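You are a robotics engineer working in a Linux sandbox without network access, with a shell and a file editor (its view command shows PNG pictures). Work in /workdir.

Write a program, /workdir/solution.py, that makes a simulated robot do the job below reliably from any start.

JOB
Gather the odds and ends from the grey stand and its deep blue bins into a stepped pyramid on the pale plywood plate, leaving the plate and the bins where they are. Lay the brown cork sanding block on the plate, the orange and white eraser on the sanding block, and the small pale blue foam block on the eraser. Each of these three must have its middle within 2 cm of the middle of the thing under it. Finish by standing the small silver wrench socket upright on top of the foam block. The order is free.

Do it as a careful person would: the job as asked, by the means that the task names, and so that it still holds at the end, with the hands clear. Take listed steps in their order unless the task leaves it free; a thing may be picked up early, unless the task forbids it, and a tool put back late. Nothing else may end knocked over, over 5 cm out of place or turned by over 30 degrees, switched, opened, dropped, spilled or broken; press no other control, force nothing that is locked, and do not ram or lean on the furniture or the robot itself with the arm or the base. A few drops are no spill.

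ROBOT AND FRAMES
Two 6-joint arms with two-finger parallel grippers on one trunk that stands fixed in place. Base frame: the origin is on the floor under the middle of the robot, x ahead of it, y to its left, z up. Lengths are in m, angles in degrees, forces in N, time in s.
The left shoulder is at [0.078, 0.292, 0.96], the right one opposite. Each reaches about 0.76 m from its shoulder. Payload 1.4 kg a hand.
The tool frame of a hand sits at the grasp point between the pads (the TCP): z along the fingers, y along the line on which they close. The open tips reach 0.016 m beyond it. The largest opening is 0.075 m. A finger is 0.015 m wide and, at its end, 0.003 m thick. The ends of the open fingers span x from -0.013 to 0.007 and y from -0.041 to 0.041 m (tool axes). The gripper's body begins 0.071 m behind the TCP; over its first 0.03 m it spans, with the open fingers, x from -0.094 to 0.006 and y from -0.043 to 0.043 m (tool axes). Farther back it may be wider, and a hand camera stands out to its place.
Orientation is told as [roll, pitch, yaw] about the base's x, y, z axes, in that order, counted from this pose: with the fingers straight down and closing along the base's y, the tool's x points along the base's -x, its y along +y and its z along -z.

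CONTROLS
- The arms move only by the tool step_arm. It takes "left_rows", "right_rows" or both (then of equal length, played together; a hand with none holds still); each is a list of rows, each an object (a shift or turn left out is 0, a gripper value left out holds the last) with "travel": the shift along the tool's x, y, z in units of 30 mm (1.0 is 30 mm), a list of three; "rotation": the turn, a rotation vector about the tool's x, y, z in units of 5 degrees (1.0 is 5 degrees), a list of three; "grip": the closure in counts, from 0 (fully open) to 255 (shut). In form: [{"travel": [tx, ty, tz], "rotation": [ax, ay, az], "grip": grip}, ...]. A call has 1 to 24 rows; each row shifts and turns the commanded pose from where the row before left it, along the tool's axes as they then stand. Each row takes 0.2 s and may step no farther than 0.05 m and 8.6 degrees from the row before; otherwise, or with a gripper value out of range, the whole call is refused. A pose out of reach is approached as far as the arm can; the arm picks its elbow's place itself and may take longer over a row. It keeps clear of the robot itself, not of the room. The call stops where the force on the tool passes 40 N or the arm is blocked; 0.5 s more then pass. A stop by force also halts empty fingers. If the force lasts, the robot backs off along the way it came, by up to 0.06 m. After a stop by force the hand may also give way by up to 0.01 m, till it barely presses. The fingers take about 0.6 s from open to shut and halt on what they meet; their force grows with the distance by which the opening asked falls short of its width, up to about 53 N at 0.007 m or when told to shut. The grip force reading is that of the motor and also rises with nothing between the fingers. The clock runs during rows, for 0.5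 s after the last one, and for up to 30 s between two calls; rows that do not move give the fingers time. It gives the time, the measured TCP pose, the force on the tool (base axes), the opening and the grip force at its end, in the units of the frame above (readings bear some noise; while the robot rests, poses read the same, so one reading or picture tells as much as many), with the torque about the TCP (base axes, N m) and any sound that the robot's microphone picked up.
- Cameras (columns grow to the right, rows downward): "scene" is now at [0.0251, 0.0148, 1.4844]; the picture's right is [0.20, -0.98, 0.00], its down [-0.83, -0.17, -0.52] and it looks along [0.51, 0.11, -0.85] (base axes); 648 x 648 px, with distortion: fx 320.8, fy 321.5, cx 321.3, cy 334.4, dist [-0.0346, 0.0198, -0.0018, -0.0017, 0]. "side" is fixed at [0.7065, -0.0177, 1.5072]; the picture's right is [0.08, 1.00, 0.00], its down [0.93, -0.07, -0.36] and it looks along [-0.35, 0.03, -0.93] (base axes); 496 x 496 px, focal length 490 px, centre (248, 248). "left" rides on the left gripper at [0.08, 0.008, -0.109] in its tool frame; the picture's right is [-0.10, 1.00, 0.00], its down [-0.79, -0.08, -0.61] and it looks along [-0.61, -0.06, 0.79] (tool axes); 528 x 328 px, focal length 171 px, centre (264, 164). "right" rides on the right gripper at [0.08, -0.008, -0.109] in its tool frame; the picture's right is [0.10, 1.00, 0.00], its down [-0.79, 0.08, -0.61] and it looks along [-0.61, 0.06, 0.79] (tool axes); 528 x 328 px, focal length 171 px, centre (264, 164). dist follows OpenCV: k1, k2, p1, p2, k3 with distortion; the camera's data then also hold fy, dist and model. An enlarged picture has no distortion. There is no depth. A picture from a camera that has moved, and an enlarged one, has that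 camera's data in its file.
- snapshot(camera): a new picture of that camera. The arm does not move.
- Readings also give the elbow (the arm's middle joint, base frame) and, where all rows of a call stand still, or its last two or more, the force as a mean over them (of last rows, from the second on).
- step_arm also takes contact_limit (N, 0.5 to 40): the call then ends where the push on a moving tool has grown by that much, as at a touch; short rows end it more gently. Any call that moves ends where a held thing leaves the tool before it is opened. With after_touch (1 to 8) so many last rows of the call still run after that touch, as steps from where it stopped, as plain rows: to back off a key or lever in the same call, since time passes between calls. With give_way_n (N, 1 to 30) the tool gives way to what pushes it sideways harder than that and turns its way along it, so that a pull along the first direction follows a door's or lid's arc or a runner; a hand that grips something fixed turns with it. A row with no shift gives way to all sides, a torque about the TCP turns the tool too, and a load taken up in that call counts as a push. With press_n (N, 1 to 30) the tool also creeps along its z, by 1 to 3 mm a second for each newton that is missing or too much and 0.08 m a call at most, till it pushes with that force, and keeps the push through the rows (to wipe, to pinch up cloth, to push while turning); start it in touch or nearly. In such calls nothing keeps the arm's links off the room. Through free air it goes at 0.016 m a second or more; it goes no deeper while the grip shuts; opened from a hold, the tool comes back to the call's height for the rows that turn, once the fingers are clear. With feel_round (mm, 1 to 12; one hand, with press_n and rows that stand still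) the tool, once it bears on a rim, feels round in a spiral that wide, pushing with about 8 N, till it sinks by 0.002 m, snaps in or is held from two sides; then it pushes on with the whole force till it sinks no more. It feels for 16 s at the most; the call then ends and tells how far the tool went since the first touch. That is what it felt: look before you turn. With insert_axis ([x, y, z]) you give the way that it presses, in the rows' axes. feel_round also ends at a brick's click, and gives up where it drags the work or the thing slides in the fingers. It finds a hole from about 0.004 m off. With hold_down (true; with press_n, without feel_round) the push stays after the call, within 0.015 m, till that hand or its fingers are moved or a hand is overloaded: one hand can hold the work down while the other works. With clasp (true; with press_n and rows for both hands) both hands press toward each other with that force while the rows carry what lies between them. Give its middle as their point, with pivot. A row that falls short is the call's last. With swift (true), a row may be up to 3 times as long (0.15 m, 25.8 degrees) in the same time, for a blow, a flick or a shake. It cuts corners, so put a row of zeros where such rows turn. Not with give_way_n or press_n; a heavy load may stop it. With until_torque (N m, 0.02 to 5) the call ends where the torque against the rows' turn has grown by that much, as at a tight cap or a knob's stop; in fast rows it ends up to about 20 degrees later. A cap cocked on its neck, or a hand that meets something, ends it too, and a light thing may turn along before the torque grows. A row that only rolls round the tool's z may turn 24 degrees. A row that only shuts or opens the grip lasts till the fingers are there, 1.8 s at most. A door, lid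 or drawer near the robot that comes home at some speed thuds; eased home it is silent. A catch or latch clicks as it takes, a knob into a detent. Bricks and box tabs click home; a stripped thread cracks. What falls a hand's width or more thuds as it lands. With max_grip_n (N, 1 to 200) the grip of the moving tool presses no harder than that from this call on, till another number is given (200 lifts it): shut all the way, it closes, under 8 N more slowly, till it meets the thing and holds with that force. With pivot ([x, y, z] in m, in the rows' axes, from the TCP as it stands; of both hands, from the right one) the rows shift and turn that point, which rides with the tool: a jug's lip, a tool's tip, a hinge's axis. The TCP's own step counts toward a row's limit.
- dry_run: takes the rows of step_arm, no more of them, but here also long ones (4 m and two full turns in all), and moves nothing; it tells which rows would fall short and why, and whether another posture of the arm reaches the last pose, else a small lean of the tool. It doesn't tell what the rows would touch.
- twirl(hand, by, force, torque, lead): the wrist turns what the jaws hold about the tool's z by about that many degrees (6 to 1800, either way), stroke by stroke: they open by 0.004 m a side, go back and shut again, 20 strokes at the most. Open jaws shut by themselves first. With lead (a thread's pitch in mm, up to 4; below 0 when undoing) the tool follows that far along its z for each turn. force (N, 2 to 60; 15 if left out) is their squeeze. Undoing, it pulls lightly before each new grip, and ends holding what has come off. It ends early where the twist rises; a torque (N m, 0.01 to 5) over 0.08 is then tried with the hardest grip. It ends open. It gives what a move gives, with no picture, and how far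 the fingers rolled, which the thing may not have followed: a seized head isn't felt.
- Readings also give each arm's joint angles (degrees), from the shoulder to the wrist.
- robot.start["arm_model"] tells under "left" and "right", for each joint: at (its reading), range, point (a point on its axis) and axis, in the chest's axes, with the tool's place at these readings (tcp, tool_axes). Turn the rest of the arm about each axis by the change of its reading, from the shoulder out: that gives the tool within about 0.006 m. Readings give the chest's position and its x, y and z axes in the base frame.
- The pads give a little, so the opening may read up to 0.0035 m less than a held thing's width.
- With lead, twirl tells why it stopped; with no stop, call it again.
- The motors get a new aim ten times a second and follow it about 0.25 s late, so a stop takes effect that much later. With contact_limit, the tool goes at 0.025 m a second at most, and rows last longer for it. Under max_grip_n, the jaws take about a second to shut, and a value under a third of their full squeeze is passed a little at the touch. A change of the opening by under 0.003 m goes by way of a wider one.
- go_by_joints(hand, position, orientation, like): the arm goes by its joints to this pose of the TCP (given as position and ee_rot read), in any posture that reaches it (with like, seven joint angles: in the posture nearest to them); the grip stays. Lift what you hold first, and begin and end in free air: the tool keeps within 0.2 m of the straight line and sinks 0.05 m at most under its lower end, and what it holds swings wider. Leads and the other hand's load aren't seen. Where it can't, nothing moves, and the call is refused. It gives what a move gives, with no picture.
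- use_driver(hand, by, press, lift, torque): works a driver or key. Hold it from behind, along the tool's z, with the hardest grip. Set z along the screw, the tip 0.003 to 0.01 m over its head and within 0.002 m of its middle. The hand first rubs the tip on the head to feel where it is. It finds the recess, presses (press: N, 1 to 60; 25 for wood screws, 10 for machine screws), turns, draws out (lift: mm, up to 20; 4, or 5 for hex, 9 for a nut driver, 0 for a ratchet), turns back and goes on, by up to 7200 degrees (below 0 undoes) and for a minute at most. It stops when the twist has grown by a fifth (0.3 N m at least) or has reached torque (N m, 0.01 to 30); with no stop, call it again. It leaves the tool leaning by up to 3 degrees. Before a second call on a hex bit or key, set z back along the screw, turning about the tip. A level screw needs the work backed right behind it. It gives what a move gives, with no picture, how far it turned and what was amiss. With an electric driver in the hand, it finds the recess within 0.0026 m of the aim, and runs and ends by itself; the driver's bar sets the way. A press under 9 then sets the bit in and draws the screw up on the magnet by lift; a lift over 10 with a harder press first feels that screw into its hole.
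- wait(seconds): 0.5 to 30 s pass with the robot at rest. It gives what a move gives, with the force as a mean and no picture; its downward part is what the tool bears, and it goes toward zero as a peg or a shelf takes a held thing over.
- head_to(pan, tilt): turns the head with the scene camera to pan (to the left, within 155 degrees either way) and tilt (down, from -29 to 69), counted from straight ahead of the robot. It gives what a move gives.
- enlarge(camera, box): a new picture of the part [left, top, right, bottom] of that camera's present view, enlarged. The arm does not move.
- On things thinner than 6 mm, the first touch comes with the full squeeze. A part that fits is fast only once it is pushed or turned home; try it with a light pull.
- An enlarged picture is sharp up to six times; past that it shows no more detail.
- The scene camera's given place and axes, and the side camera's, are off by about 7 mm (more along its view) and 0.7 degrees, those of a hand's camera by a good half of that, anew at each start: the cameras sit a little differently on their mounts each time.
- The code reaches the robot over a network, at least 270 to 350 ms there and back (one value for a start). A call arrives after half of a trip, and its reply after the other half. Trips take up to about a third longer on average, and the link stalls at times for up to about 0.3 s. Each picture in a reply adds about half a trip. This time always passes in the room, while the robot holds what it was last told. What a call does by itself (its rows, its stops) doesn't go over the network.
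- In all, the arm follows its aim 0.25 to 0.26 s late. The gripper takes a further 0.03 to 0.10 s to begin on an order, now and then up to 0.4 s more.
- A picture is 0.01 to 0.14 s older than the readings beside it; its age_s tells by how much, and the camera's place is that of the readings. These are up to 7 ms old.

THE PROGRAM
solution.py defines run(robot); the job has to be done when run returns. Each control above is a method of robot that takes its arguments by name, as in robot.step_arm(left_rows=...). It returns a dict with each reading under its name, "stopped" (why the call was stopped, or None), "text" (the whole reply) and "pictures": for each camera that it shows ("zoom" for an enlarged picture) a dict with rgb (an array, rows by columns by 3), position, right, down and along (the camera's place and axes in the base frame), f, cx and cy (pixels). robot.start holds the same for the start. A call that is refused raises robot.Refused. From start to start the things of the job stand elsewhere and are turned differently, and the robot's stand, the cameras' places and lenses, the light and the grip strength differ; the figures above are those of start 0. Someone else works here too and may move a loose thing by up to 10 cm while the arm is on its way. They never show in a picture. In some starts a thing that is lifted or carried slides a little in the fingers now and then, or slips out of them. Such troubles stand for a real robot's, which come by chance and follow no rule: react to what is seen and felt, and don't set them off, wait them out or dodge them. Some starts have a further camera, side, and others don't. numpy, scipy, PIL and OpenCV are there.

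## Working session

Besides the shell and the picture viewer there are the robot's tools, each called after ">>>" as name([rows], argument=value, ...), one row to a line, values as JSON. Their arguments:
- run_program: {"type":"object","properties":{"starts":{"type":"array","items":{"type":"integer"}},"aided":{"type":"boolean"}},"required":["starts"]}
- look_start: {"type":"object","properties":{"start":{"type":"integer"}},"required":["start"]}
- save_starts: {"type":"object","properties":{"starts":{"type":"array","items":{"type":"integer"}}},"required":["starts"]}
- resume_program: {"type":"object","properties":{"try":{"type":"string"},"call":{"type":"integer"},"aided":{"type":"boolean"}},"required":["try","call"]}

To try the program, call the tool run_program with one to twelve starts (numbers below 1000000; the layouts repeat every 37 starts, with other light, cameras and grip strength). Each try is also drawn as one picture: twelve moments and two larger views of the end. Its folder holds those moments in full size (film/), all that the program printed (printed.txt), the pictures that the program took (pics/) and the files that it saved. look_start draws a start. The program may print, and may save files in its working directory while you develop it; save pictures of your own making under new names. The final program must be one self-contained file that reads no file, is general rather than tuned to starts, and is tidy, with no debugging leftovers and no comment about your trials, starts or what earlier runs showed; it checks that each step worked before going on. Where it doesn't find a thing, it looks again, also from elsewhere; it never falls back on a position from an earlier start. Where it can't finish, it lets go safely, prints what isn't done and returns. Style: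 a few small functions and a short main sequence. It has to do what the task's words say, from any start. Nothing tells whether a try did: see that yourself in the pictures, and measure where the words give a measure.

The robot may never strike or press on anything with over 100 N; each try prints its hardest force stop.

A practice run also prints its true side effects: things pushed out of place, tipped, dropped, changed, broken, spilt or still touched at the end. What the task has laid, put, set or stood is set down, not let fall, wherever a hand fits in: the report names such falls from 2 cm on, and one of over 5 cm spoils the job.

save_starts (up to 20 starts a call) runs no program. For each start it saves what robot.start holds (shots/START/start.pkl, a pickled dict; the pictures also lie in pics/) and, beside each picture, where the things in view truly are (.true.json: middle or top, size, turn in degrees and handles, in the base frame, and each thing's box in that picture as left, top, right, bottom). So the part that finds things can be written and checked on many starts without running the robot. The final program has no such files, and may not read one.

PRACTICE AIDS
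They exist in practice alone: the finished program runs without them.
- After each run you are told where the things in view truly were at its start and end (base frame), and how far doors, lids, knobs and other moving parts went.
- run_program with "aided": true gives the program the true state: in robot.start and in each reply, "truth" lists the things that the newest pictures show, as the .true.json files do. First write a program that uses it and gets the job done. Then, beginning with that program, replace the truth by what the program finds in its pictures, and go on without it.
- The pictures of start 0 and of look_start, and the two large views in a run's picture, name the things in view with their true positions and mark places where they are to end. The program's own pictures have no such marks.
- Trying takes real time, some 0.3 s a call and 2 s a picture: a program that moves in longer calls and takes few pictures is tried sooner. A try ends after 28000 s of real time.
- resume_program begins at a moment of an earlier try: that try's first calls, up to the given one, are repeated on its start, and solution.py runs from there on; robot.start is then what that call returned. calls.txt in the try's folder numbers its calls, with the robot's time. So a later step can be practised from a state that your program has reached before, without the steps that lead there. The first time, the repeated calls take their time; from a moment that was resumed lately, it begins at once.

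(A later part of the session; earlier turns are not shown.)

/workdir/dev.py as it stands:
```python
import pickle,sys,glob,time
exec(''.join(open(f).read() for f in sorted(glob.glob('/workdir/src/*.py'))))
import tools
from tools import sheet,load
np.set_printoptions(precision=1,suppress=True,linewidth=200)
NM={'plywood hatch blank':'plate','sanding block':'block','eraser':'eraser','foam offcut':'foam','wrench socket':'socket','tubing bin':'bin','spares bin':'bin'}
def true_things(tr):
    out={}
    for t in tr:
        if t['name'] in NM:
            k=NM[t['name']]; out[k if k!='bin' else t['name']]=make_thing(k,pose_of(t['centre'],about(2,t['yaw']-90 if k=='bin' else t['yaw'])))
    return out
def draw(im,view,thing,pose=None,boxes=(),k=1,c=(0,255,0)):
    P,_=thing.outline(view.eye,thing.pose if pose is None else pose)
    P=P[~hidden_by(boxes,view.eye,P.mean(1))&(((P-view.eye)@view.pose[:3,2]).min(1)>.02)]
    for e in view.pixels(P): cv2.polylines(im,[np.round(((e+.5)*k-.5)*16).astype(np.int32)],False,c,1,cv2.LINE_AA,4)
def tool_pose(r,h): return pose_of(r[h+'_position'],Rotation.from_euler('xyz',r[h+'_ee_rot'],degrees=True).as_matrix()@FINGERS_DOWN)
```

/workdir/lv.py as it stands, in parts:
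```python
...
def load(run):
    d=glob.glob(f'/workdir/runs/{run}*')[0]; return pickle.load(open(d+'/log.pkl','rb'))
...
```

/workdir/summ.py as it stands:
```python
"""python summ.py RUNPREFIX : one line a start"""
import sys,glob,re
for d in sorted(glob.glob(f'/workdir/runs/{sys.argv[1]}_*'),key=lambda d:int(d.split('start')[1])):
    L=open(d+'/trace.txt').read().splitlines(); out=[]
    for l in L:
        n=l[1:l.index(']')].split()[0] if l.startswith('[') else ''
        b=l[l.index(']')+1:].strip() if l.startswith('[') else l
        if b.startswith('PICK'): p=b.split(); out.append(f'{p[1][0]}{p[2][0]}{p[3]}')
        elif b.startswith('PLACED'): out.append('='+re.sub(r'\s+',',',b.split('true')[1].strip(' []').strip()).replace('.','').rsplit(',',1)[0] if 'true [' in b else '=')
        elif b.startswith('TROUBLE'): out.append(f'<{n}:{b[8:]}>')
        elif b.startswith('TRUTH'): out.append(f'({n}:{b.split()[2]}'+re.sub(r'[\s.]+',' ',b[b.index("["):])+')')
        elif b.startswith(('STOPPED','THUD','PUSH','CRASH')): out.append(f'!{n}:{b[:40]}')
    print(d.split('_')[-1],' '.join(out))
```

>>> run_program(starts=[34,35,36,11,31,43,44,57], aided=true)

```text
start 34: the program ran to its end; ended at 176 s after 107 calls; force stops 0; side effects: none; picture: runs/021_start34/film.png
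truly, at the start (base frame, m): sanding block middle [0.651, 0.022, 0.615], turned 180.0 degrees; plywood hatch blank middle [0.44, 0.03, 0.606], turned -21.0 degrees; eraser middle [0.337, 0.238, 0.61], turned 180.0 degrees; foam offcut middle [0.507, 0.218, 0.615], turned 180.0 degrees; wrench socket middle [0.346, -0.107, 0.614], turned 26.0 degrees; spares bin middle [0.507, 0.238, 0.662], turned 180.0 degrees; tubing bin middle [0.337, 0.238, 0.662], turned 180.0 degrees; maroon dust sheet middle [0.247, 0.501, 0.67], its own corners [[0.571, 0.532, 0.372], [-0.058, 0.516, 0.382], [-0.092, 0.474, 0.484], [0.566, 0.474, 0.492]], 7% lying open; blue parts bin middle [0.736, 0.243, 0.637], turned -169.0 degrees; spanner middle [0.738, 0.228, 0.608], turned -92.0 degrees
truly, at the end (base frame, m): sanding block middle [0.441, 0.027, 0.627], turned 174.0 degrees; plywood hatch blank middle [0.44, 0.03, 0.606], turned -21.0 degrees; eraser middle [0.444, 0.025, 0.648], turned 174.0 degrees; foam offcut middle [0.444, 0.023, 0.664], turned -6.0 degrees; wrench socket middle [0.448, 0.031, 0.689], turned 21.0 degrees
the socket is not where it was
The stack stands.

start 35: the program ran to its end; ended at 320 s after 166 calls; force stops 0; side effects: none; picture: runs/021_start35/film.png
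truly, at the start (base frame, m): sanding block middle [0.671, -0.023, 0.615], turned 180.0 degrees; plywood hatch blank middle [0.413, -0.082, 0.606], turned 163.0 degrees; eraser middle [0.349, 0.15, 0.61], turned 180.0 degrees; foam offcut middle [0.519, 0.13, 0.615], turned 180.0 degrees; wrench socket middle [0.506, -0.241, 0.614], turned 175.0 degrees; tubing bin middle [0.349, 0.15, 0.662], turned 180.0 degrees; spares bin middle [0.519, 0.15, 0.662], turned 180.0 degrees; maroon dust sheet middle [0.296, 0.452, 0.67], its own corners [[0.617, 0.487, 0.37], [-0.012, 0.472, 0.391], [-0.035, 0.44, 0.469], [0.619, 0.423, 0.493]], 8% lying open
truly, at the end (base frame, m): sanding block middle [0.415, -0.083, 0.627], turned -17.0 degrees; plywood hatch blank middle [0.413, -0.082, 0.606], turned 163.0 degrees; eraser middle [0.416, -0.085, 0.648], turned 163.0 degrees; foam offcut middle [0.416, -0.086, 0.664], turned 162.0 degrees; wrench socket middle [0.415, -0.086, 0.689], turned 177.0 degrees; maroon dust sheet middle [0.296, 0.452, 0.67], its own corners [[0.617, 0.487, 0.37], [-0.012, 0.473, 0.391], [-0.036, 0.44, 0.469], [0.619, 0.423, 0.493]], 8% lying open
the block is not where it was
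no hand can take the block where it belongs
The stack stands.

start 36: the program ran to its end; ended at 189 s after 100 calls; force stops 0; side effects: none; picture: runs/021_start36/film.png
truly, at the start (base frame, m): sanding block middle [0.686, 0.007, 0.615], turned 180.0 degrees; plywood hatch blank middle [0.433, -0.001, 0.606], turned 180.0 degrees; eraser middle [0.419, 0.2, 0.61], turned 180.0 degrees; foam offcut middle [0.589, 0.18, 0.615], turned 180.0 degrees; wrench socket middle [0.568, -0.123, 0.614], turned 30.0 degrees; tubing bin middle [0.419, 0.2, 0.662], turned 180.0 degrees; spares bin middle [0.589, 0.2, 0.662], turned 180.0 degrees; maroon dust sheet middle [0.297, 0.501, 0.67], its own corners [[0.621, 0.532, 0.372], [-0.008, 0.516, 0.382], [-0.042, 0.474, 0.484], [0.616, 0.474, 0.492]], 7% lying open
truly, at the end (base frame, m): sanding block middle [0.435, -0.01, 0.627], turned 177.0 degrees; plywood hatch blank middle [0.433, -0.001, 0.606], turned 180.0 degrees; eraser middle [0.438, -0.01, 0.648], turned 178.0 degrees; foam offcut middle [0.435, -0.009, 0.664], turned 176.0 degrees; wrench socket middle [0.435, -0.008, 0.689], turned 56.0 degrees
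The stack stands.

start 11: the program ran to its end; ended at 224 s after 112 calls; force stops 0; side effects: none; picture: runs/021_start11/film.png
truly, at the start (base frame, m): sanding block middle [0.674, -0.02, 0.615], turned 180.0 degrees; plywood hatch blank middle [0.471, -0.115, 0.606], turned -86.0 degrees; eraser middle [0.437, 0.152, 0.61], turned 180.0 degrees; foam offcut middle [0.607, 0.132, 0.615], turned 180.0 degrees; wrench socket middle [0.394, -0.185, 0.614], turned -35.0 degrees; tubing bin middle [0.437, 0.152, 0.662], turned 180.0 degrees; spares bin middle [0.607, 0.152, 0.662], turned 180.0 degrees; maroon dust sheet middle [0.347, 0.501, 0.67], its own corners [[0.671, 0.532, 0.372], [0.042, 0.516, 0.382], [0.008, 0.474, 0.484], [0.666, 0.474, 0.492]], 7% lying open
truly, at the end (base frame, m): sanding block middle [0.477, -0.113, 0.627], turned -91.0 degrees; plywood hatch blank middle [0.471, -0.115, 0.606], turned -86.0 degrees; eraser middle [0.479, -0.113, 0.648], turned -91.0 degrees; foam offcut middle [0.479, -0.113, 0.664], turned -91.0 degrees; wrench socket middle [0.48, -0.112, 0.689], turned -48.0 degrees
The stack stands.

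start 31: the program ran to its end; ended at 262 s after 125 calls; force stops 0; side effects: none; picture: runs/021_start31/film.png
truly, at the start (base frame, m): sanding block middle [0.654, 0.053, 0.615], turned -180.0 degrees; plywood hatch blank middle [0.434, 0.038, 0.606], turned -141.0 degrees; eraser middle [0.387, 0.27, 0.61], turned -180.0 degrees; foam offcut middle [0.557, 0.25, 0.615], turned -180.0 degrees; wrench socket middle [0.576, -0.048, 0.614], turned 142.0 degrees; tubing bin middle [0.387, 0.27, 0.662], turned -180.0 degrees; spares bin middle [0.557, 0.27, 0.662], turned -180.0 degrees; maroon dust sheet middle [0.296, 0.501, 0.67], its own corners [[0.621, 0.533, 0.372], [-0.008, 0.516, 0.382], [-0.043, 0.474, 0.484], [0.615, 0.474, 0.492]], 7% lying open; blue parts bin middle [0.786, 0.275, 0.637], turned -169.0 degrees; spanner middle [0.788, 0.26, 0.608], turned -92.0 degrees
truly, at the end (base frame, m): sanding block middle [0.438, 0.033, 0.627], turned -141.0 degrees; plywood hatch blank middle [0.434, 0.038, 0.606], turned -141.0 degrees; eraser middle [0.439, 0.031, 0.648], turned -140.0 degrees; foam offcut middle [0.438, 0.03, 0.664], turned -51.0 degrees; wrench socket middle [0.434, 0.03, 0.689], turned 137.0 degrees; tubing bin middle [0.387, 0.27, 0.662], turned 180.0 degrees
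the foam is not where it was
The stack stands.

start 43: the program ran to its end; ended at 212 s after 114 calls; force stops 0; side effects: none; picture: runs/021_start43/film.png
truly, at the start (base frame, m): sanding block middle [0.557, -0.113, 0.615], turned 180.0 degrees; plywood hatch blank middle [0.352, -0.027, 0.606], turned 164.0 degrees; eraser middle [0.387, 0.211, 0.61], turned 180.0 degrees; foam offcut middle [0.557, 0.191, 0.615], turned 180.0 degrees; wrench socket middle [0.411, -0.176, 0.614], turned -128.0 degrees; tubing bin middle [0.387, 0.211, 0.662], turned 180.0 degrees; spares bin middle [0.557, 0.211, 0.662], turned 180.0 degrees; maroon dust sheet middle [0.296, 0.453, 0.67], its own corners [[0.618, 0.488, 0.368], [-0.015, 0.473, 0.392], [-0.035, 0.443, 0.468], [0.618, 0.421, 0.494]], 8% lying open
truly, at the end (base frame, m): sanding block middle [0.354, -0.028, 0.627], turned 164.0 degrees; plywood hatch blank middle [0.352, -0.027, 0.606], turned 164.0 degrees; eraser middle [0.355, -0.028, 0.648], turned 164.0 degrees; foam offcut middle [0.354, -0.027, 0.664], turned -18.0 degrees; wrench socket middle [0.351, -0.027, 0.689], turned -118.0 degrees; maroon dust sheet middle [0.296, 0.453, 0.67], its own corners [[0.618, 0.488, 0.368], [-0.015, 0.472, 0.392], [-0.036, 0.443, 0.468], [0.618, 0.422, 0.494]], 8% lying open
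the foam is not where it was
The stack stands.

start 44: the program ran to its end; ended at 206 s after 110 calls; force stops 0; side effects: none; picture: runs/021_start44/film.png
truly, at the start (base frame, m): sanding block middle [0.506, -0.472, 0.615], turned 135.0 degrees; plywood hatch blank middle [0.375, -0.268, 0.606], turned 121.0 degrees; eraser middle [0.489, -0.058, 0.61], turned 135.0 degrees; foam offcut middle [0.595, -0.192, 0.615], turned 135.0 degrees; wrench socket middle [0.309, -0.322, 0.614], turned -137.0 degrees; tubing bin middle [0.489, -0.058, 0.662], turned 135.0 degrees; maroon dust sheet middle [0.599, 0.18, 0.67], its own corners [[0.851, -0.027, 0.372], [0.395, 0.406, 0.382], [0.34, 0.4, 0.484], [0.806, -0.065, 0.492]], 7% lying open; spares bin middle [0.61, -0.178, 0.662], turned 135.0 degrees
truly, at the end (base frame, m): sanding block middle [0.378, -0.267, 0.627], turned 122.0 degrees; plywood hatch blank middle [0.376, -0.268, 0.606], turned 121.0 degrees; eraser middle [0.378, -0.268, 0.648], turned 121.0 degrees; foam offcut middle [0.381, -0.283, 0.664], turned 109.0 degrees; wrench socket middle [0.383, -0.28, 0.689], turned -128.0 degrees
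the fingers did not get round the block
The stack stands.

start 57: the program ran to its end; ended at 178 s after 100 calls; force stops 0; side effects: none; picture: runs/021_start57/film.png
truly, at the start (base frame, m): sanding block middle [0.702, 0.077, 0.615], turned 180.0 degrees; plywood hatch blank middle [0.409, -0.107, 0.606], turned 103.0 degrees; eraser middle [0.337, 0.247, 0.61], turned 180.0 degrees; foam offcut middle [0.507, 0.227, 0.615], turned 180.0 degrees; wrench socket middle [0.52, -0.131, 0.614], turned 25.0 degrees; tubing bin middle [0.337, 0.247, 0.662], turned 180.0 degrees; spares bin middle [0.507, 0.247, 0.662], turned 180.0 degrees; maroon dust sheet middle [0.247, 0.501, 0.67], its own corners [[0.571, 0.532, 0.372], [-0.058, 0.516, 0.382], [-0.092, 0.474, 0.484], [0.566, 0.474, 0.492]], 7% lying open
truly, at the end (base frame, m): sanding block middle [0.41, -0.106, 0.627], turned 103.0 degrees; plywood hatch blank middle [0.409, -0.107, 0.606], turned 103.0 degrees; eraser middle [0.411, -0.107, 0.648], turned 103.0 degrees; foam offcut middle [0.415, -0.108, 0.664], turned -76.0 degrees; wrench socket middle [0.41, -0.108, 0.689], turned 21.0 degrees; tubing bin middle [0.337, 0.247, 0.662], turned 180.0 degrees
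The stack stands.
```

```bash
cd /workdir && cp -r src src_v4 && python summ.py 021; sed -n '/PLACE foam/,/PLACED foam/p' runs/021_start44/trace.txt | cut -c1-260
```

```text
start11 br4.6 =6,2 er3.1 =1,1 fl2.7 (74:foam[ 4 -1 6 ] tilt 5) =0,0 sr0.1 =1,1
start31 bl1.2 (29:block[ 1 -3 0 ] tilt 0) =4,-5 el0.5 =0,-1 fl0.6 (72:foam[ 34 -71 0 ] tilt 0) <73:the foam is not where it was> fl4.5 (88:foam[4 1 0 ] tilt 0) =-1,-1 sr0.9 (110:socket[-1 -2 2 ] tilt 1) =-4,0
start34 bl1.3 =1,-3 el0.4 (41:eraser[ 1 -3 0 ] tilt 0) =2,-2 fl0.8 =0,-2 sl0.1 (83:socket[-66 26 0 ] tilt 0) <84:the socket is not where it was> sl0.1 (94:socket[-2 0 0 ] tilt 0) =4,8
start35 br2.2 <30:the block is not where it was> (31:block[-5 -6 0 ] tilt 0) br1.9 (48:block[4 1 0 ] tilt 0) =193,9 <67:no hand can take the block where it belongs> br1.5 (77:block[2 0 0 ] tilt 0) =2,-1 el0.6 (103:eraser[ 1 -2 0 ] tilt 0) =1,-1 fl0.6 (127:foam[4 0 0 ] tilt 0) =0,-1 sr0.0 =-1,0
start36 br2.4 (17:block[ 2 -1 0 ] tilt 1) =3,-2 el0.4 (42:eraser[ 0 -2 0 ] tilt 0) (51:block[-1 -7 0 ] tilt 0) =0,2 fl1.2 (73:eraser[ 3 -2 0 ] tilt 0) =-3,1 sr0.3 =0,1
start43 br0.1 =2,0 el0.4 =0,0 fl0.6 (57:foam[ 8 -63 0 ] tilt 0) (58:foam[ 0 -4 0 ] tilt 0) <58:the foam is not where it was> fl1.5 (74:foam[3 1 1 ] tilt 3) =-1,1 sr0.0 (99:socket[-2 0 0 ] tilt 2) =-3,0
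start44 br0.3 (19:block[-2 -1 0 ] tilt 0) <20:the fingers did not get round the block> (21:block[-3 -1 0 ] tilt 0) br1.0 =3,0 er0.4 (55:eraser[-1 -3 0 ] tilt 0) =0,0 fr3.1 (77:foam[ -3 -11 2 ] tilt 1) =3,-15 sr0.0 (99:socket[1 2 0 ] tilt 2) =2,3
start57 bl2.1 =1,1 el0.7 (42:eraser[ 1 -2 0 ] tilt 0) =1,-1 fl0.5 (66:foam[3 0 0 ] tilt 0) =4,-1 sr0.0 (87:socket[ 1 -2 3 ] tilt 0) =-5,0
[ 78 150.2] PLACE foam
[ 79 154.2]     move r 230 miss [-0.1  0.3 -0.4]
[ 80 154.2]   look r z0.723 jump [ 2.2 -5.9 -3.8] held [-1.6 -4.8] 2.4 foa:0.00/0.00/0 foa:0.82/0.14/0 foa:0.93/0.34/2 foa:0.93/0.25/2 foa:1.00/0.64/2 era:0.82/0.69/1 blo:1.00/0.64/2 pla:1.00/0.65/0 soc:0.67/0.48/1 bin:0.31/0.68/1 bin:0.85/0.60/1
[ 81 156.4]     move r 8 miss [-0.7  1.1 -0.7]
[ 82 158.1]     move r 34 miss [ 1.8 -0.1  0.4]
[ 83 158.1]   look r z0.685 jump [0.5 0.6 0.3] held [0. 0.] 0.0 foa:0.00/0.00/0 foa:0.00/0.00/0 foa:0.00/0.00/0 foa:0.00/0.00/0 foa:0.00/0.00/0 blo:0.99/0.64/0 pla:1.00/0.65/0 soc:0.75/0.54/0 bin:0.27/0.59/1 bin:0.94/0.63/1
[ 84 160.1]     move r 2 miss [-0.7 -1.1 -1. ]
[ 85 162.3]     move r 2 miss [0.7 1.5 1.9]
[ 86 163.6]     move r 3 miss [-0.6 -0.2 -0.2]
[ 87 165.3]     move r 12 miss [-1.1 -1.6  3.4]
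[ 88 166.8]     grip 0.0557 -> 0.0558 [6.7 9.8 2.5]
[ 89 168.7]     move r 50 miss [ 1. -1. -1.]
[ 90 168.7]   look r z0.722 jump [ 1.9 -7.7 -1.4]  foa:0.96/0.63/3 blo:0.99/0.65/1 pla:1.00/0.62/0 soc:0.70/0.51/1 bin:0.27/0.71/2 bin:0.86/0.60/0
[ 90 168.7] PLACED foam believed [ 0.8 -8.9 17.1] true [  3. -15.  17.]
```

```bash
cd /workdir && sed -n '/PICK foam/,/PLACE foam/p' runs/021_start44/trace.txt | cut -c1-200; python tru.py 021_start44 76 90 eraser foam | cut -c1-190; python lv.py 021_start44 73 76 80 83 90 raw
```

```text
[ 67 119.2] PICK foam right 3.1 y-44 p12 r6 to eraser
[ 68 128.1]     grip 0.0550 -> 0.0554 
[ 69 131.6]     move r 226 miss [3.7 0.7 3.6]
[ 70 131.6]   look r z0.709 jump [ 3.5 -0.2  3.2]  bin:0.38/0.74/0 bin:0.86/0.61/5
[ 70 131.6]  plan 2.9 w55 y-44 p12 r6 [17.   0.8 17.2]
[ 71 139.0]     move r 14 miss [-0.3 -0.  -0.2]
[ 72 139.0]   look r z0.692 jump [-0.4  0.   0.2]  bin:0.82/0.68/1
[ 73 141.2]     move r 33 miss [-1.4  0.2 -1.6]
[ 74 141.2]   look r z0.657 jump [0. 0. 0.]  
[ 75 143.5]     move r 25 miss [-1.  -0.1  1.1]
[ 76 143.5]   look r z0.633 jump [0. 0. 0.]  
[ 77 147.7]    TRUTH moved foam [ -3. -11.   2.] tilt 1
[ 77 147.7]     grip 0.0000 -> 0.0257 
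[ 78 150.2]     move r 50 miss [-1.9  0.   0.3]
[ 78 150.2] PLACE foam
76 snap e[ 0.  0. 21.]t0y121 f[217.  76. -12.]t0y135  BELIEF(before) e[-0. -1. 21.] f[220.  76. -12.]
77 step e[ 0.  0. 21.]t0y121 f[214.  65. -10.]t1y124  tcp[ 581. -185.  624.] F[ 6.  1. -3.] w26
78 step e[ 0.  0. 21.]t0y121 f[215.  64.  39.]t1y124  tcp[ 579. -185.  675.] F[11.  2. -3.] w26
79 step e[ 0.  0. 21.]t0y121 f[ 2. -8. 87.]t1y109  tcp[ 368. -255.  720.] F[1. 0. 1.] w26
80 snap e[ 0.  0. 21.]t0y121 f[ 2. -8. 87.]t1y109  BELIEF(before) e[-0. -1. 21.] f[ 1. -1. 84.]
81 step e[ 0.  0. 21.]t0y121 f[  3. -13.  80.]t3y109  tcp[ 368. -260.  713.] F[ 0. -0.  2.] w26
82 step e[ 0.  0. 21.]t0y121 f[  5. -14.  46.]t3y109  tcp[ 370. -261.  679.] F[0. 0. 2.] w26
83 snap e[ 0.  0. 21.]t0y121 f[  5. -14.  46.]t3y109  BELIEF(before) e[ 3. -5. 21.] f[ 5. -6. 52.]
84 step e[ 0.  0. 21.]t0y121 f[  3. -16.  45.]t3y109  tcp[ 368. -261.  678.] F[ 1. -1. -1.] w26
85 step e[ 0.  0. 21.]t0y121 f[  4. -13.  48.]t3y109  tcp[ 370. -258.  681.] F[ 3.  1. -3.] w26
86 step e[ 0.  0. 21.]t0y121 f[  3. -14.  46.]t2y109  tcp[ 369. -260.  679.] F[ 1. -0. -1.] w26
87 step e[ 0.  0. 21.]t0y121 f[  3. -15.  38.]t2y109  tcp[ 368. -261.  671.] F[-2.  1.  7.] w26
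88 step e[ 0. -1. 21.]t0y121 f[  3. -16.  38.]t0y109  tcp[ 368. -261.  668.] F[-2. -0.  3.] w56
89 step e[ 0. -1. 21.]t0y121 f[  3. -16.  38.]t0y109  tcp[ 369. -262.  718.] F[ 2.  1. -2.] w56
90 snap e[ 0. -1. 21.]t0y121 f[  3. -16.  38.]t0y109  BELIEF(before) e[ 3. -5. 21.] f[ 2. -7. 38.]Traceback (most recent call last):
  File "/workdir/lv.py", line 28, in <module>
    cv2.imwrite('/tmp/lv.png',sheet([tile(calls,fits,n,k,'raw' in sys.argv) for n in ns],2 if len(ns)<=6 else 3 if len(ns)<=12 else 5)); print('ok',ns)
                                     ~~~~^^^^^^^^^^^^^^^^^^^^^^^^^^^^^^^^^^
  File "/workdir/lv.py", line 13, in tile
    im=pic(calls[n])['rgb'][...,::-1]; k=k*528/max(im.shape[1],528) if im.shape[0]!=im.shape[1] else k*328/im.shape[0]
       ~~~^^^^^^^^^^
  File "/workdir/lv.py", line 8, in pic
    n,p=next(iter(c[2]['pictures'].items())); return {**p,'rgb':cv2.imdecode(p['rgb'],1)}
        ~~~~^^^^^^^^^^^^^^^^^^^^^^^^^^^^^^^^
StopIteration
```

```bash
cd /workdir && python lv.py 021_start44 70 72 74 76 80 83
```

```text
ok [70, 72, 74, 76, 80, 83]
```

View /tmp/lv.png

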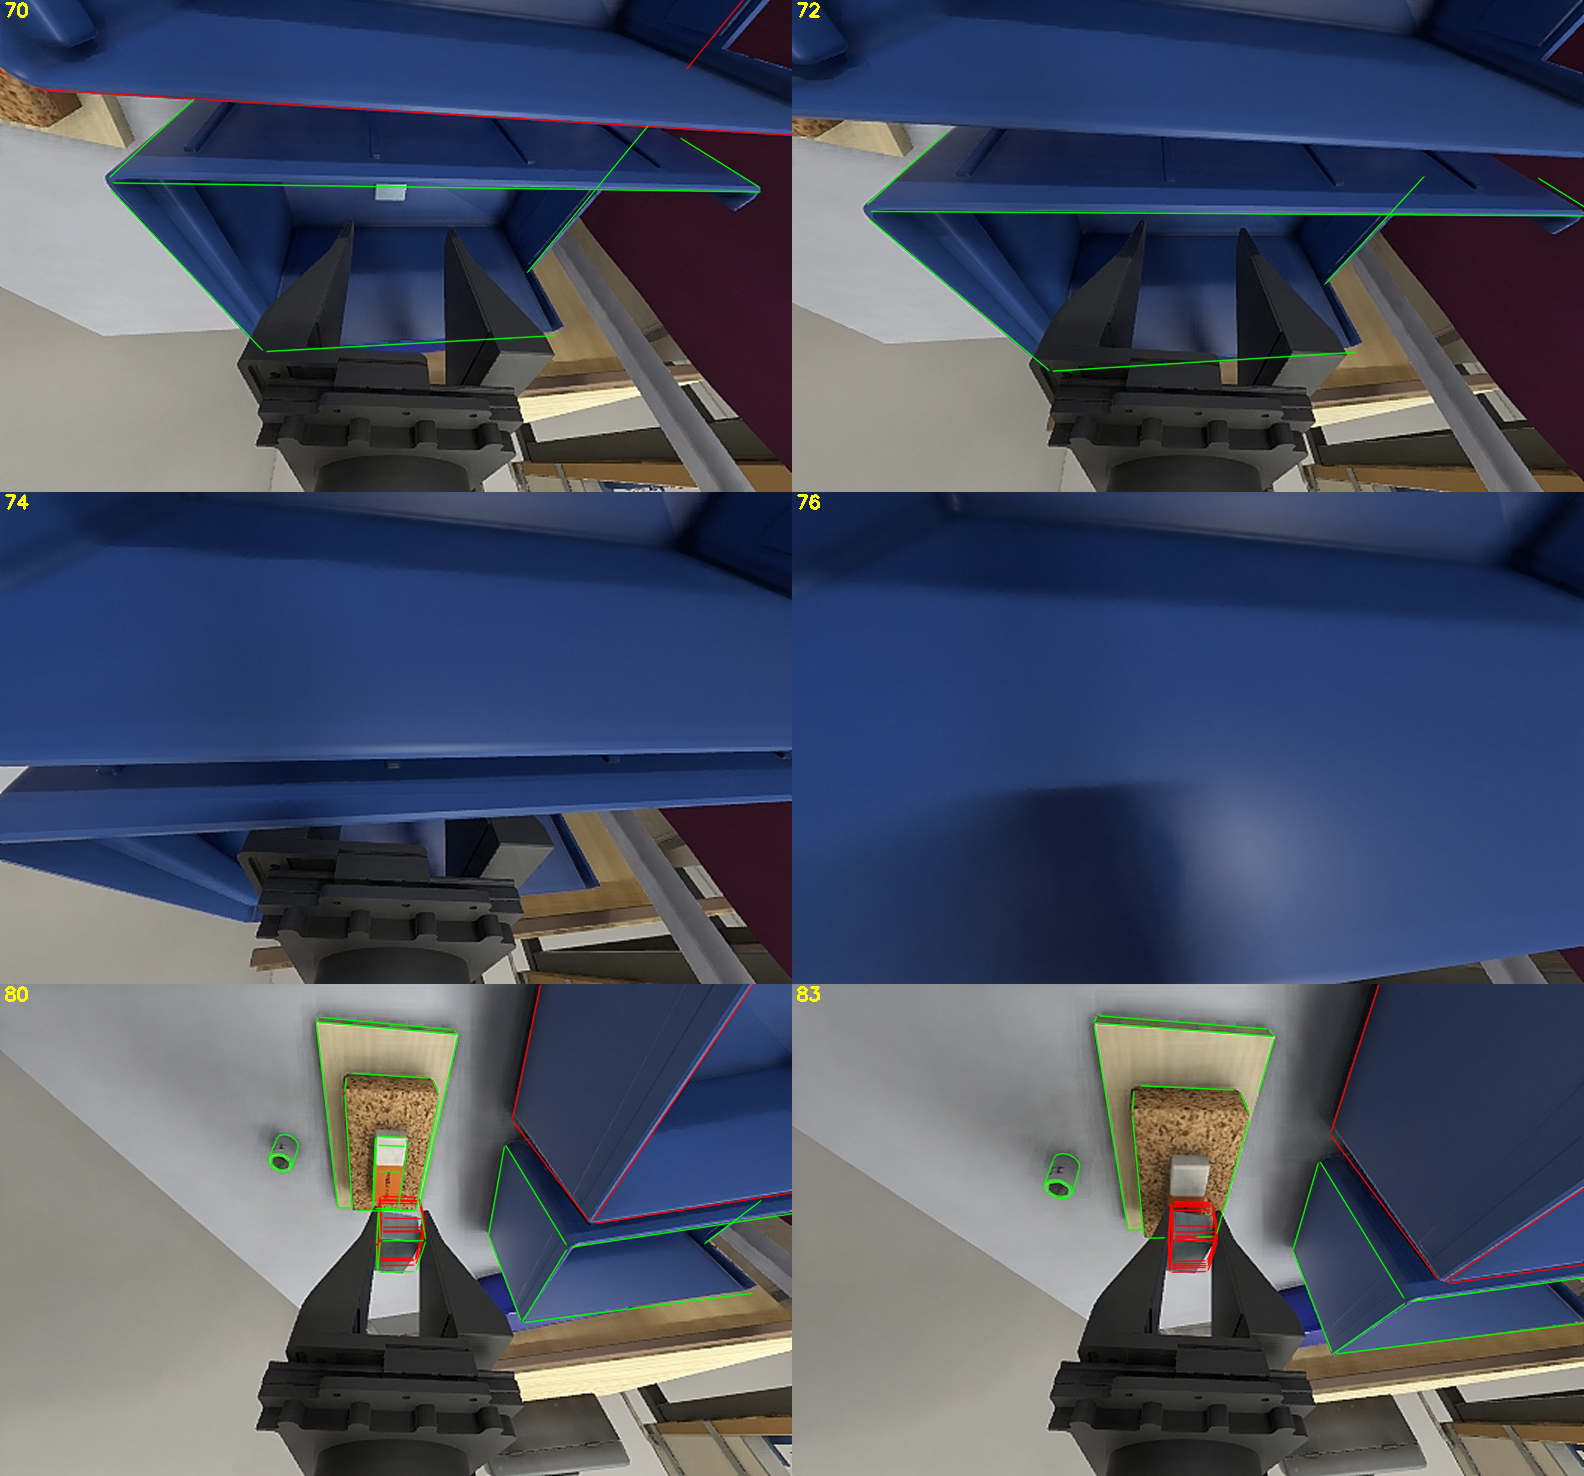

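```bash
cd /workdir && cat t14.py; sed -n '/PLACE socket/,/PLACED socket/p' runs/021_start34/trace.txt | cut -c1-240; python tru.py 021_start34 94 105 foam socket | cut -c1-170; sed -n '10,100p' runs/021_start35/trace.txt | grep -v " move " | cut -c1-200
```

```text
from dev import *
from t11 import mk,desc
for s in map(int,sys.argv[1:]):
    cell=mk(s); out=[]; t0=time.time()
    for below,k in zip(STACK,STACK[1:]):
        t=cell.things[k]; g=Goal(cell.things[below])
        p,g2=plan_route(cell,Planner(cell,t,cell.arms),g)
        if not p.arm: out.append(f'{k} NONE'); t.pose=g.pose(k,np.eye(3)); continue
        out.append(f'{k[0]}:{p.arm.hand[0]} {p.cost:.1f} w{p.opening*1000:.0f} {desc(t.pose@p.grasp)} s{length((p.grasp@[0,0,.01,1])[:2])*1000:.0f}'+('' if g2 is g else ' VIA'))
        t.pose=g.pose(k,np.eye(3))
    print(s,' | '.join(out),round(time.time()-t0),flush=True)
[ 95 156.4] PLACE socket
[ 96 159.1]     move l 219 miss [-0.4  0.8 -1.7]
[ 97 159.1]   look l z0.742 jump [-0.1 -0.1  0.5] held [-2.9  3.3] 1.4 soc:0.59/0.55/0 soc:0.68/0.36/12 soc:0.58/0.61/8 soc:0.50/0.50/6 soc:0.76/0.27/10 foa:0.99/0.71/0 era:0.82/0.60/1 blo:1.00/0.65/1 pla:1.00/0.67/1 bin:0.76/0.62/1
[ 98 161.1]     move l 3 miss [-0.  -1.6 -0.1]
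[ 99 162.8]     move l 29 miss [-1.8  0.9 -0.7]
[100 162.8]   look l z0.712 jump [ 0.3  0.8 -0.2] held [-2.1  2.6] -4.7 soc:0.57/0.61/0 soc:0.59/0.68/12 soc:0.53/0.56/3 soc:0.54/0.30/1 soc:0.79/0.54/1 foa:0.99/0.68/0 era:0.81/0.60/0 blo:1.00/0.66/0 pla:1.00/0.56/1 bin:0.75/0.63/1
[101 164.8]     move l 2 miss [-1.1 -0.2  0.4]
[102 166.4]     move l 9 miss [ 1.4 -2.1 -0.6]
[103 167.8]     grip 0.0461 -> 0.0460 [  4.3 -13.8  -1.4]
[104 169.8]     move l 50 miss [ 0.5  1.8 -2.2]
[105 169.8]   look l z0.751 jump [2.5 8.9 0.2]  soc:0.82/0.58/4 foa:0.89/0.75/0 era:0.84/0.58/0 blo:1.00/0.65/0 pla:1.00/0.67/1 bin:0.63/0.68/0 bin:0.81/0.61/1
[105 169.8] PLACED socket believed [ 3.8  7.1 24.9] true [ 4.  8. 25.]
94 step f[ 3. -4. 38.]t0y-6 s[-163. -108.  -13.]t0y16  tcp[283. -81. 621.] F[-1.  2.  1.] w16
95 step f[ 3. -4. 38.]t0y-6 s[-161. -109.   20.]t0y16  tcp[284. -82. 654.] F[ 2. -4. -3.] w16
96 step f[ 3. -4. 38.]t0y-6 s[  3.  -1. 109.]t0y21  tcp[448.  27. 741.] F[-0.  0. -3.] w16
97 snap f[ 3. -4. 38.]t0y-6 s[  3.  -1. 109.]t0y21  BELIEF(before) f[ 3. -4. 38.] s[  3.  -3. 106.]
98 step f[ 3. -4. 38.]t0y-6 s[  4.  -1. 110.]t2y21  tcp[449.  27. 741.] F[ 4. -4. -1.] w16
99 step f[ 3. -4. 38.]t0y-6 s[ 3.  3. 80.]t2y21  tcp[447.  30. 711.] F[-2.  1.  2.] w16
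100 snap f[ 3. -4. 38.]t0y-6 s[ 3.  3. 80.]t2y21  BELIEF(before) f[ 3. -4. 38.] s[ 1. -2. 72.]
101 step f[ 3. -4. 38.]t0y-6 s[ 5.  5. 80.]t2y21  tcp[448.  31. 712.] F[-6.  7.  3.] w16
102 step f[ 3. -4. 38.]t0y-6 s[ 7.  3. 71.]t2y21  tcp[451.  29. 703.] F[-1. -0.  0.] w16
103 step f[ 3. -4. 37.]t0y-6 s[ 7.  4. 62.]t0y21  tcp[451.  29. 703.] F[-4.  4.  3.] w46
104 step f[ 3. -4. 37.]t0y-6 s[ 7.  4. 62.]t0y21  tcp[452.  32. 751.] F[ 1. -1. -2.] w46
105 snap f[ 3. -4. 37.]t0y-6 s[ 7.  4. 62.]t0y21  BELIEF(before) f[ 3. -4. 38.] s[ 5. -5. 63.]
[  5   6.3] INSPECT [342.8 140.6 662.5] ['socket']
[  7  15.7]   look l z0.791 jump [2.1 2.5 0.5]  era:0.99/0.79/1 foa:1.00/0.69/1 pla:1.00/0.60/0 bin:0.81/0.70/2
[  7  15.7]   locate socket False soc:0.00/0.00/0
[  7  15.7] INSPECT [511.3 139.1 662.5] ['socket']
[  9  19.9]   look l z0.798 jump [ 1.7  1.4 -0.8]  foa:0.99/0.70/2 era:1.00/0.79/1 blo:1.00/0.68/1 bin:0.74/0.71/1
[ 10  19.9]   locate socket False soc:0.38/0.18/1
[ 10  19.9] INSPECT [400. 100.] ['socket']
[ 13  28.4]   look l z0.799 jump [ 2.7 -2.   0.8]  foa:1.00/0.49/1 era:1.00/0.75/1 pla:1.00/0.55/0 blo:1.00/0.68/0 bin:0.72/0.70/3 bin:0.69/0.59/1
[ 13  28.4]   locate socket False soc:0.56/0.23/3
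[ 13  28.4] INSPECT [ 400. -100.] ['socket']
[ 15  32.5]   look l z0.799 jump [-2.  -2.6  1.9]  pla:0.99/0.62/3 era:1.00/0.73/4 bin:0.73/0.65/4
[ 16  32.5]   locate socket True soc:0.87/0.47/1 [ 498.3 -253.2  614. ] yaw-1 [ -7.7 -12.2  -0. ] 175.0
[ 16  32.5] PICK block right 2.2 y-4 p52 r6 to plate
[ 19  48.4]   look r z0.708 jump [  3.    2.9 -14.2]  blo:0.98/0.72/5
[ 21  52.4]   look r z0.703 jump [ 3.6  0.7 -0.7]  blo:0.96/0.73/2
[ 23  56.9]   look r z0.682 jump [ 8.   0.1 -1.5]  blo:0.93/0.68/9
[ 23  56.9]  plan 3.6 w75 y8 p52 r9 [-6.  -0.7 12.3]
[ 27  62.5]   look r z0.671 jump [1.  4.8 0.3]  blo:0.80/0.61/5
[ 30  66.4]   look r z0.609 jump [0. 0. 0.]  blo:0.29/0.09/1 blo:0.45/0.16/2
[ 30  66.4] TROUBLE the block is not where it was
[ 31  69.3]    TRUTH moved block [-5. -6.  0.] tilt 0
[ 31  69.3] INSPECT [675.7 -21.9 614.9] ['block']
[ 33  71.6]   look r z0.750 jump [-1.9 -0.5 -0.5]  bin:0.92/0.68/2
[ 33  71.6]   locate block True blo:0.99/0.73/2 [676.2 -28.1 615. ] yaw7 [10.2  0.9 -0. ] -174.0
[ 33  71.6] PICK block right 1.9 y11 p48 r-0 to plate
[ 35  77.9]   look r z0.730 jump [ 0.5 -1.4  1.2]  blo:1.00/0.74/1
[ 35  77.9]  plan 1.9 w75 y10 p48 r0 [-28.5  -0.5   8.1]
[ 37  81.5]   look r z0.691 jump [1.7 3.8 0.2]  blo:0.98/0.68/7
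[ 40  85.1]   look r z0.653 jump [2.4 3.2 0. ]  blo:0.81/0.72/6
[ 44  90.6]   look r z0.629 jump [ 3.   2.5 -2.3]  blo:0.74/0.62/6
[ 48  97.7]    TRUTH moved block [4. 1. 0.] tilt 0
[ 48  97.7]     grip 0.0000 -> 0.0615 
[ 49 100.6] PLACE block
[ 51 104.6]   look r z0.679 jump [ 0.2 -3.9  2.5] held [4.  5.2] 8.6 blo:0.85/0.46/4 blo:0.80/0.42/10 blo:0.84/0.45/4 blo:0.87/0.66/1 blo:0.96/0.67/5 pla:1.00/0.63/3 soc:0.50/0.52/0 bin:0.28/0.65/0 bi
[ 53 106.9]   look r z0.685 jump [ 0.1 -0.5  0. ] held [7.6 4.3] 10.1 blo:0.91/0.63/0 blo:0.78/0.52/16 blo:0.92/0.71/7 blo:0.94/0.74/5 blo:0.92/0.71/0 pla:0.99/0.59/1 soc:0.00/0.00/0 bin:0.26/0.64/0 b
[ 55 113.0]   look r z0.733 jump [3.7 0.3 0.7] held [0.  0.5] 0.1 blo:0.96/0.67/0 blo:0.93/0.63/14 blo:0.99/0.68/2 blo:0.95/0.64/16 blo:0.94/0.66/0 pla:0.99/0.65/5
[ 59 117.8]   look r z0.699 jump [-0.1  1.5 -0.4] held [-0.1  0.2] 0.0 blo:0.95/0.67/0 blo:0.93/0.62/14 blo:0.96/0.67/2 blo:0.94/0.67/17 blo:0.94/0.66/0 pla:1.00/0.65/3
[ 65 127.2]     grip 0.0750 -> 0.0748 [ -3.9 -23.2  39.7]
[ 67 129.5]   look r z0.750 jump [-1.1  0.5  1. ]  blo:0.43/0.33/0 pla:1.00/0.65/2 bin:0.61/0.63/1
[ 67 129.5] PLACED block believed [184.2 -14.2  48.9] true [193.   9.   9.]
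[ 67 129.5] TROUBLE no hand can take the block where it belongs
[ 67 129.5] INSPECT [605.9 -94.4 655. ] ['block']
[ 69 138.7]   look r z0.795 jump [2.4 0.6 0.1]  soc:0.74/0.48/2 bin:0.84/0.68/1
[ 69 138.7]   locate block True blo:1.00/0.68/1 [618.4 -68.3 614.9] yaw75 [12.4  4.7 -0.1] 74.0
[ 69 138.7] PICK block right 1.5 y75 p44 r-3 to plate
[ 71 146.6]   look r z0.690 jump [ 4.3  2.8 -1. ]  blo:1.00/0.65/4 pla:0.99/0.67/2 bin:0.70/0.65/2 bin:0.79/0.49/1
[ 71 146.6]  plan 1.5 w75 y75 p40 r-6 [-17.9   0.2   9.2]
[ 74 151.2]   look r z0.655 jump [-0.4  1.3 -0.1]  blo:1.00/0.68/0 pla:0.99/0.67/2 bin:0.62/0.62/2 bin:0.43/0.39/0
```

```bash
cd /workdir && sed -n '/\[ 17 /,/\[ 31 /p' runs/021_start35/trace.txt | cut -c1-150; python - <<'EOF'
from lv import *
np.set_printoptions(precision=1,suppress=True,linewidth=200)
calls,_=load('021_start35')
for n in list(range(20,32))+list(range(44,68)):
    c=calls[n]
    if c[0]=='step_arm':
        t=[t for t in c[2]['truth'] if 'sanding' in t['name']]
        print(n,np.array(c[2]['right_position'])*1000,np.array(c[2]['right_ee_rot']),np.array(c[2]['right_joint angles'])[[1,3,4]],'F',np.array(c[2]['right_contact_force']),*([np.array(t[0]['centre'])*1000,t[0]['yaw'],t[0].get('tilt'),t[0]['foot_top_z']] if t else []))
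EOF
python lv.py 021_start35 23 27 30 51 53 59
```

```text
[ 17  42.9]     move l 504 miss [-0.4  0.5  5. ]
[ 18  48.4]     move r 566 miss [-2.3  1.3 -4. ]
[ 19  48.4]   look r z0.708 jump [  3.    2.9 -14.2]  blo:0.98/0.72/5
[ 20  52.4]     move r 26 miss [-1.8  3.5  1.4]
[ 21  52.4]   look r z0.703 jump [ 3.6  0.7 -0.7]  blo:0.96/0.73/2
[ 22  56.9]     move r 12 miss [ -8.   -3.7 -14.9]
[ 23  56.9]   look r z0.682 jump [ 8.   0.1 -1.5]  blo:0.93/0.68/9
[ 23  56.9]  plan 3.6 w75 y8 p52 r9 [-6.  -0.7 12.3]
[ 24  59.2]     move r 15 miss [ -1.5  -1.6 -10.6]
[ 25  60.7]     move r 11 miss [-0.1 -0.4  0.2]
[ 26  62.5]     move r 25 miss [ 3.8  2.2 12.5]
[ 27  62.5]   look r z0.671 jump [1.  4.8 0.3]  blo:0.80/0.61/5
[ 28  64.5]     move r 13 miss [0.4 1.1 0.9]
[ 29  66.4]     move r 33 miss [-10.1  -4.7 -17.8]
[ 30  66.4]   look r z0.609 jump [0. 0. 0.]  blo:0.29/0.09/1 blo:0.45/0.16/2
[ 30  66.4] TROUBLE the block is not where it was
[ 31  69.3]    TRUTH moved block [-5. -6.  0.] tilt 0
20 [678.8 -29.  688.6] [  4.8 -55.4   0.7] [86.4 44.2 -4.5] F [-2.2 -0.1  2. ] [671. -23. 615.] 180.0 0 [0.6, 0.63]
22 [663.5 -40.2 667.8] [ 11.5 -48.7  -0.8] [85.3 48.2 -2.7] F [ 1.3  1.2 -2.4] [671. -23. 615.] 180.0 0 [0.6, 0.63]
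24 [673.2 -37.4 657.7] [ 11.  -47.4  -0.3] [92.8 33.5  5.6] F [ 9.4  4.9 -3.8] [671. -23. 615.] 180.0 0 [0.6, 0.63]
25 [674.5 -35.9 668.6] [ 12.5 -48.6  -1.4] [89.5 38.9  2.1] F [-5.4 -3.  -0.6] [671. -23. 615.] 180.0 0 [0.6, 0.63]
26 [674.  -29.9 656.4] [ 12.8 -49.4  -1.8] [92.5 36.1  1.2] F [ 0.7 -0.3  2. ] [671. -23. 615.] 180.0 0 [0.6, 0.63]
28 [670.6 -26.7 645.5] [ 11.9 -48.4  -0.9] [95.5 31.5  3.9] F [ 5.8  2.1 -0.4] [671. -23. 615.] 180.0 0 [0.6, 0.63]
29 [656.5 -32.7 595.8] [ 10.6 -46.4   0.2] [105.8  20.6   6.7] F [ 5.4  2.3 -4.6] [671. -23. 615.] 180.0 0 [0.6, 0.63]
31 [677.4 -37.  702.5] [ 12.1 -48.9  -0.9] [83.9 42.6  3.9] F [-13.4  -5.9   4.2] [666. -29. 615.] -174.0 0 [0.6, 0.63]
45 [635.1 -39.2 590. ] [ -2.6 -41.6  12.7] [104.8  20.5  14.5] F [ 0.6 -0.9 -2.2] [666. -29. 615.] -174.0 0 [0.6, 0.63]
46 [651.9 -32.6 615.8] [ -1.6 -45.1  11.9] [102.3  21.5  12.3] F [ 0.1  0.2 -1.3] [666. -29. 615.] -174.0 0 [0.6, 0.63]
47 [648.2 -33.7 609.2] [ -1.5 -44.8  12. ] [101.4  24.7  10.3] F [-8.6 -4.2  4.9] [667. -30. 615.] -172.0 0 [0.6, 0.63]
48 [650.  -32.  610.3] [ -1.4 -45.4  12.1] [101.7  24.1  10. ] F [-8.5 -4.7  5.8] [671. -29. 615.] -171.0 0 [0.6, 0.63]
49 [656.6 -45.8 696.5] [ -2.2 -43.5  12.3] [83.7 40.2 13.7] F [-4.8 -2.2 -2.6] [661. -47. 665.] -172.0 6 [0.643, 0.686]
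50 [394.6 -75.2 668.2] [ -4.5 -46.2 -12.5] [ 53.8 117.9 -16.1] F [-2.2 -2.2  2.2] [427. -81. 663.] 162.0 1 [0.647, 0.678]
52 [393.4 -78.8 675.4] [ -6.5 -55.2 -10.8] [ 54.9 121.7 -25.7] F [0.3 0.6 1.5] [426. -86. 677.] 161.0 8 [0.654, 0.7]
54 [ 594.2 -126.3  727. ] [  -2.6   20.1 -106.6] [74.6 49.8 49.3] F [-7.6 -0.3  2.4] [ 588. -126.  690.] 71.0 71 [0.632, 0.747]
56 [ 596.8 -123.2  728.8] [  -2.1   21.1 -106.3] [74.7 49.5 48.6] F [-5.8 -0.5  1.7] [ 591. -124.  692.] 73.0 72 [0.635, 0.749]
57 [ 596.4 -123.6  727.1] [  -2.5   21.3 -106.5] [75.1 49.2 48.7] F [-3.1  0.7  1.1] [ 591. -123.  690.] 72.0 72 [0.633, 0.747]
58 [ 592.8 -118.8  694.3] [  -2.8   21.3 -106.5] [79.1 48.8 45.2] F [-6.7 -0.2  2.4] [ 588. -120.  658.] 71.0 72 [0.6, 0.715]
60 [ 594.  -117.3  694.2] [  -2.9   21.8 -106.3] [79.7 47.8 45.5] F [-3.2 -0.2  2.1] [ 589. -118.  657.] 71.0 72 [0.6, 0.715]
61 [ 593.3 -117.8  694.5] [  -2.3   21.7 -106.2] [78.8 49.6 44.1] F [ 6.3  0.9 -3.1] [ 589. -119.  657.] 72.0 72 [0.6, 0.714]
62 [ 593.  -118.6  693.9] [  -2.7   21.3 -106.4] [79.1 48.8 45. ] F [-4.3 -0.3  1.4] [ 588. -119.  657.] 72.0 72 [0.6, 0.715]
63 [ 593.1 -119.2  694. ] [  -2.8   21.3 -106.5] [79.3 48.4 45.4] F [-5.1 -0.8  2.5] [ 588. -119.  657.] 71.0 72 [0.6, 0.715]
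64 [ 597.  -116.2  693.4] [  -1.9   21.9 -105.9] [79.9 47.7 44.5] F [-3.1 -0.7  4.5] [ 593. -117.  657.] 74.0 73 [0.6, 0.714]
65 [ 591.4 -117.2  681.8] [  -2.9   21.5 -106.3] [81.  48.1 44. ] F [-1.5 -1.5  1.8] [606. -73. 615.] 74.0 0 [0.6, 0.63]
66 [ 593.6 -120.7  744.6] [  -3.6   21.4 -106.9] [73.3 48.9 51.7] F [-0.3  1.6 -2.1] [606. -73. 615.] 74.0 0 [0.6, 0.63]
ok [23, 27, 30, 51, 53, 59]
```

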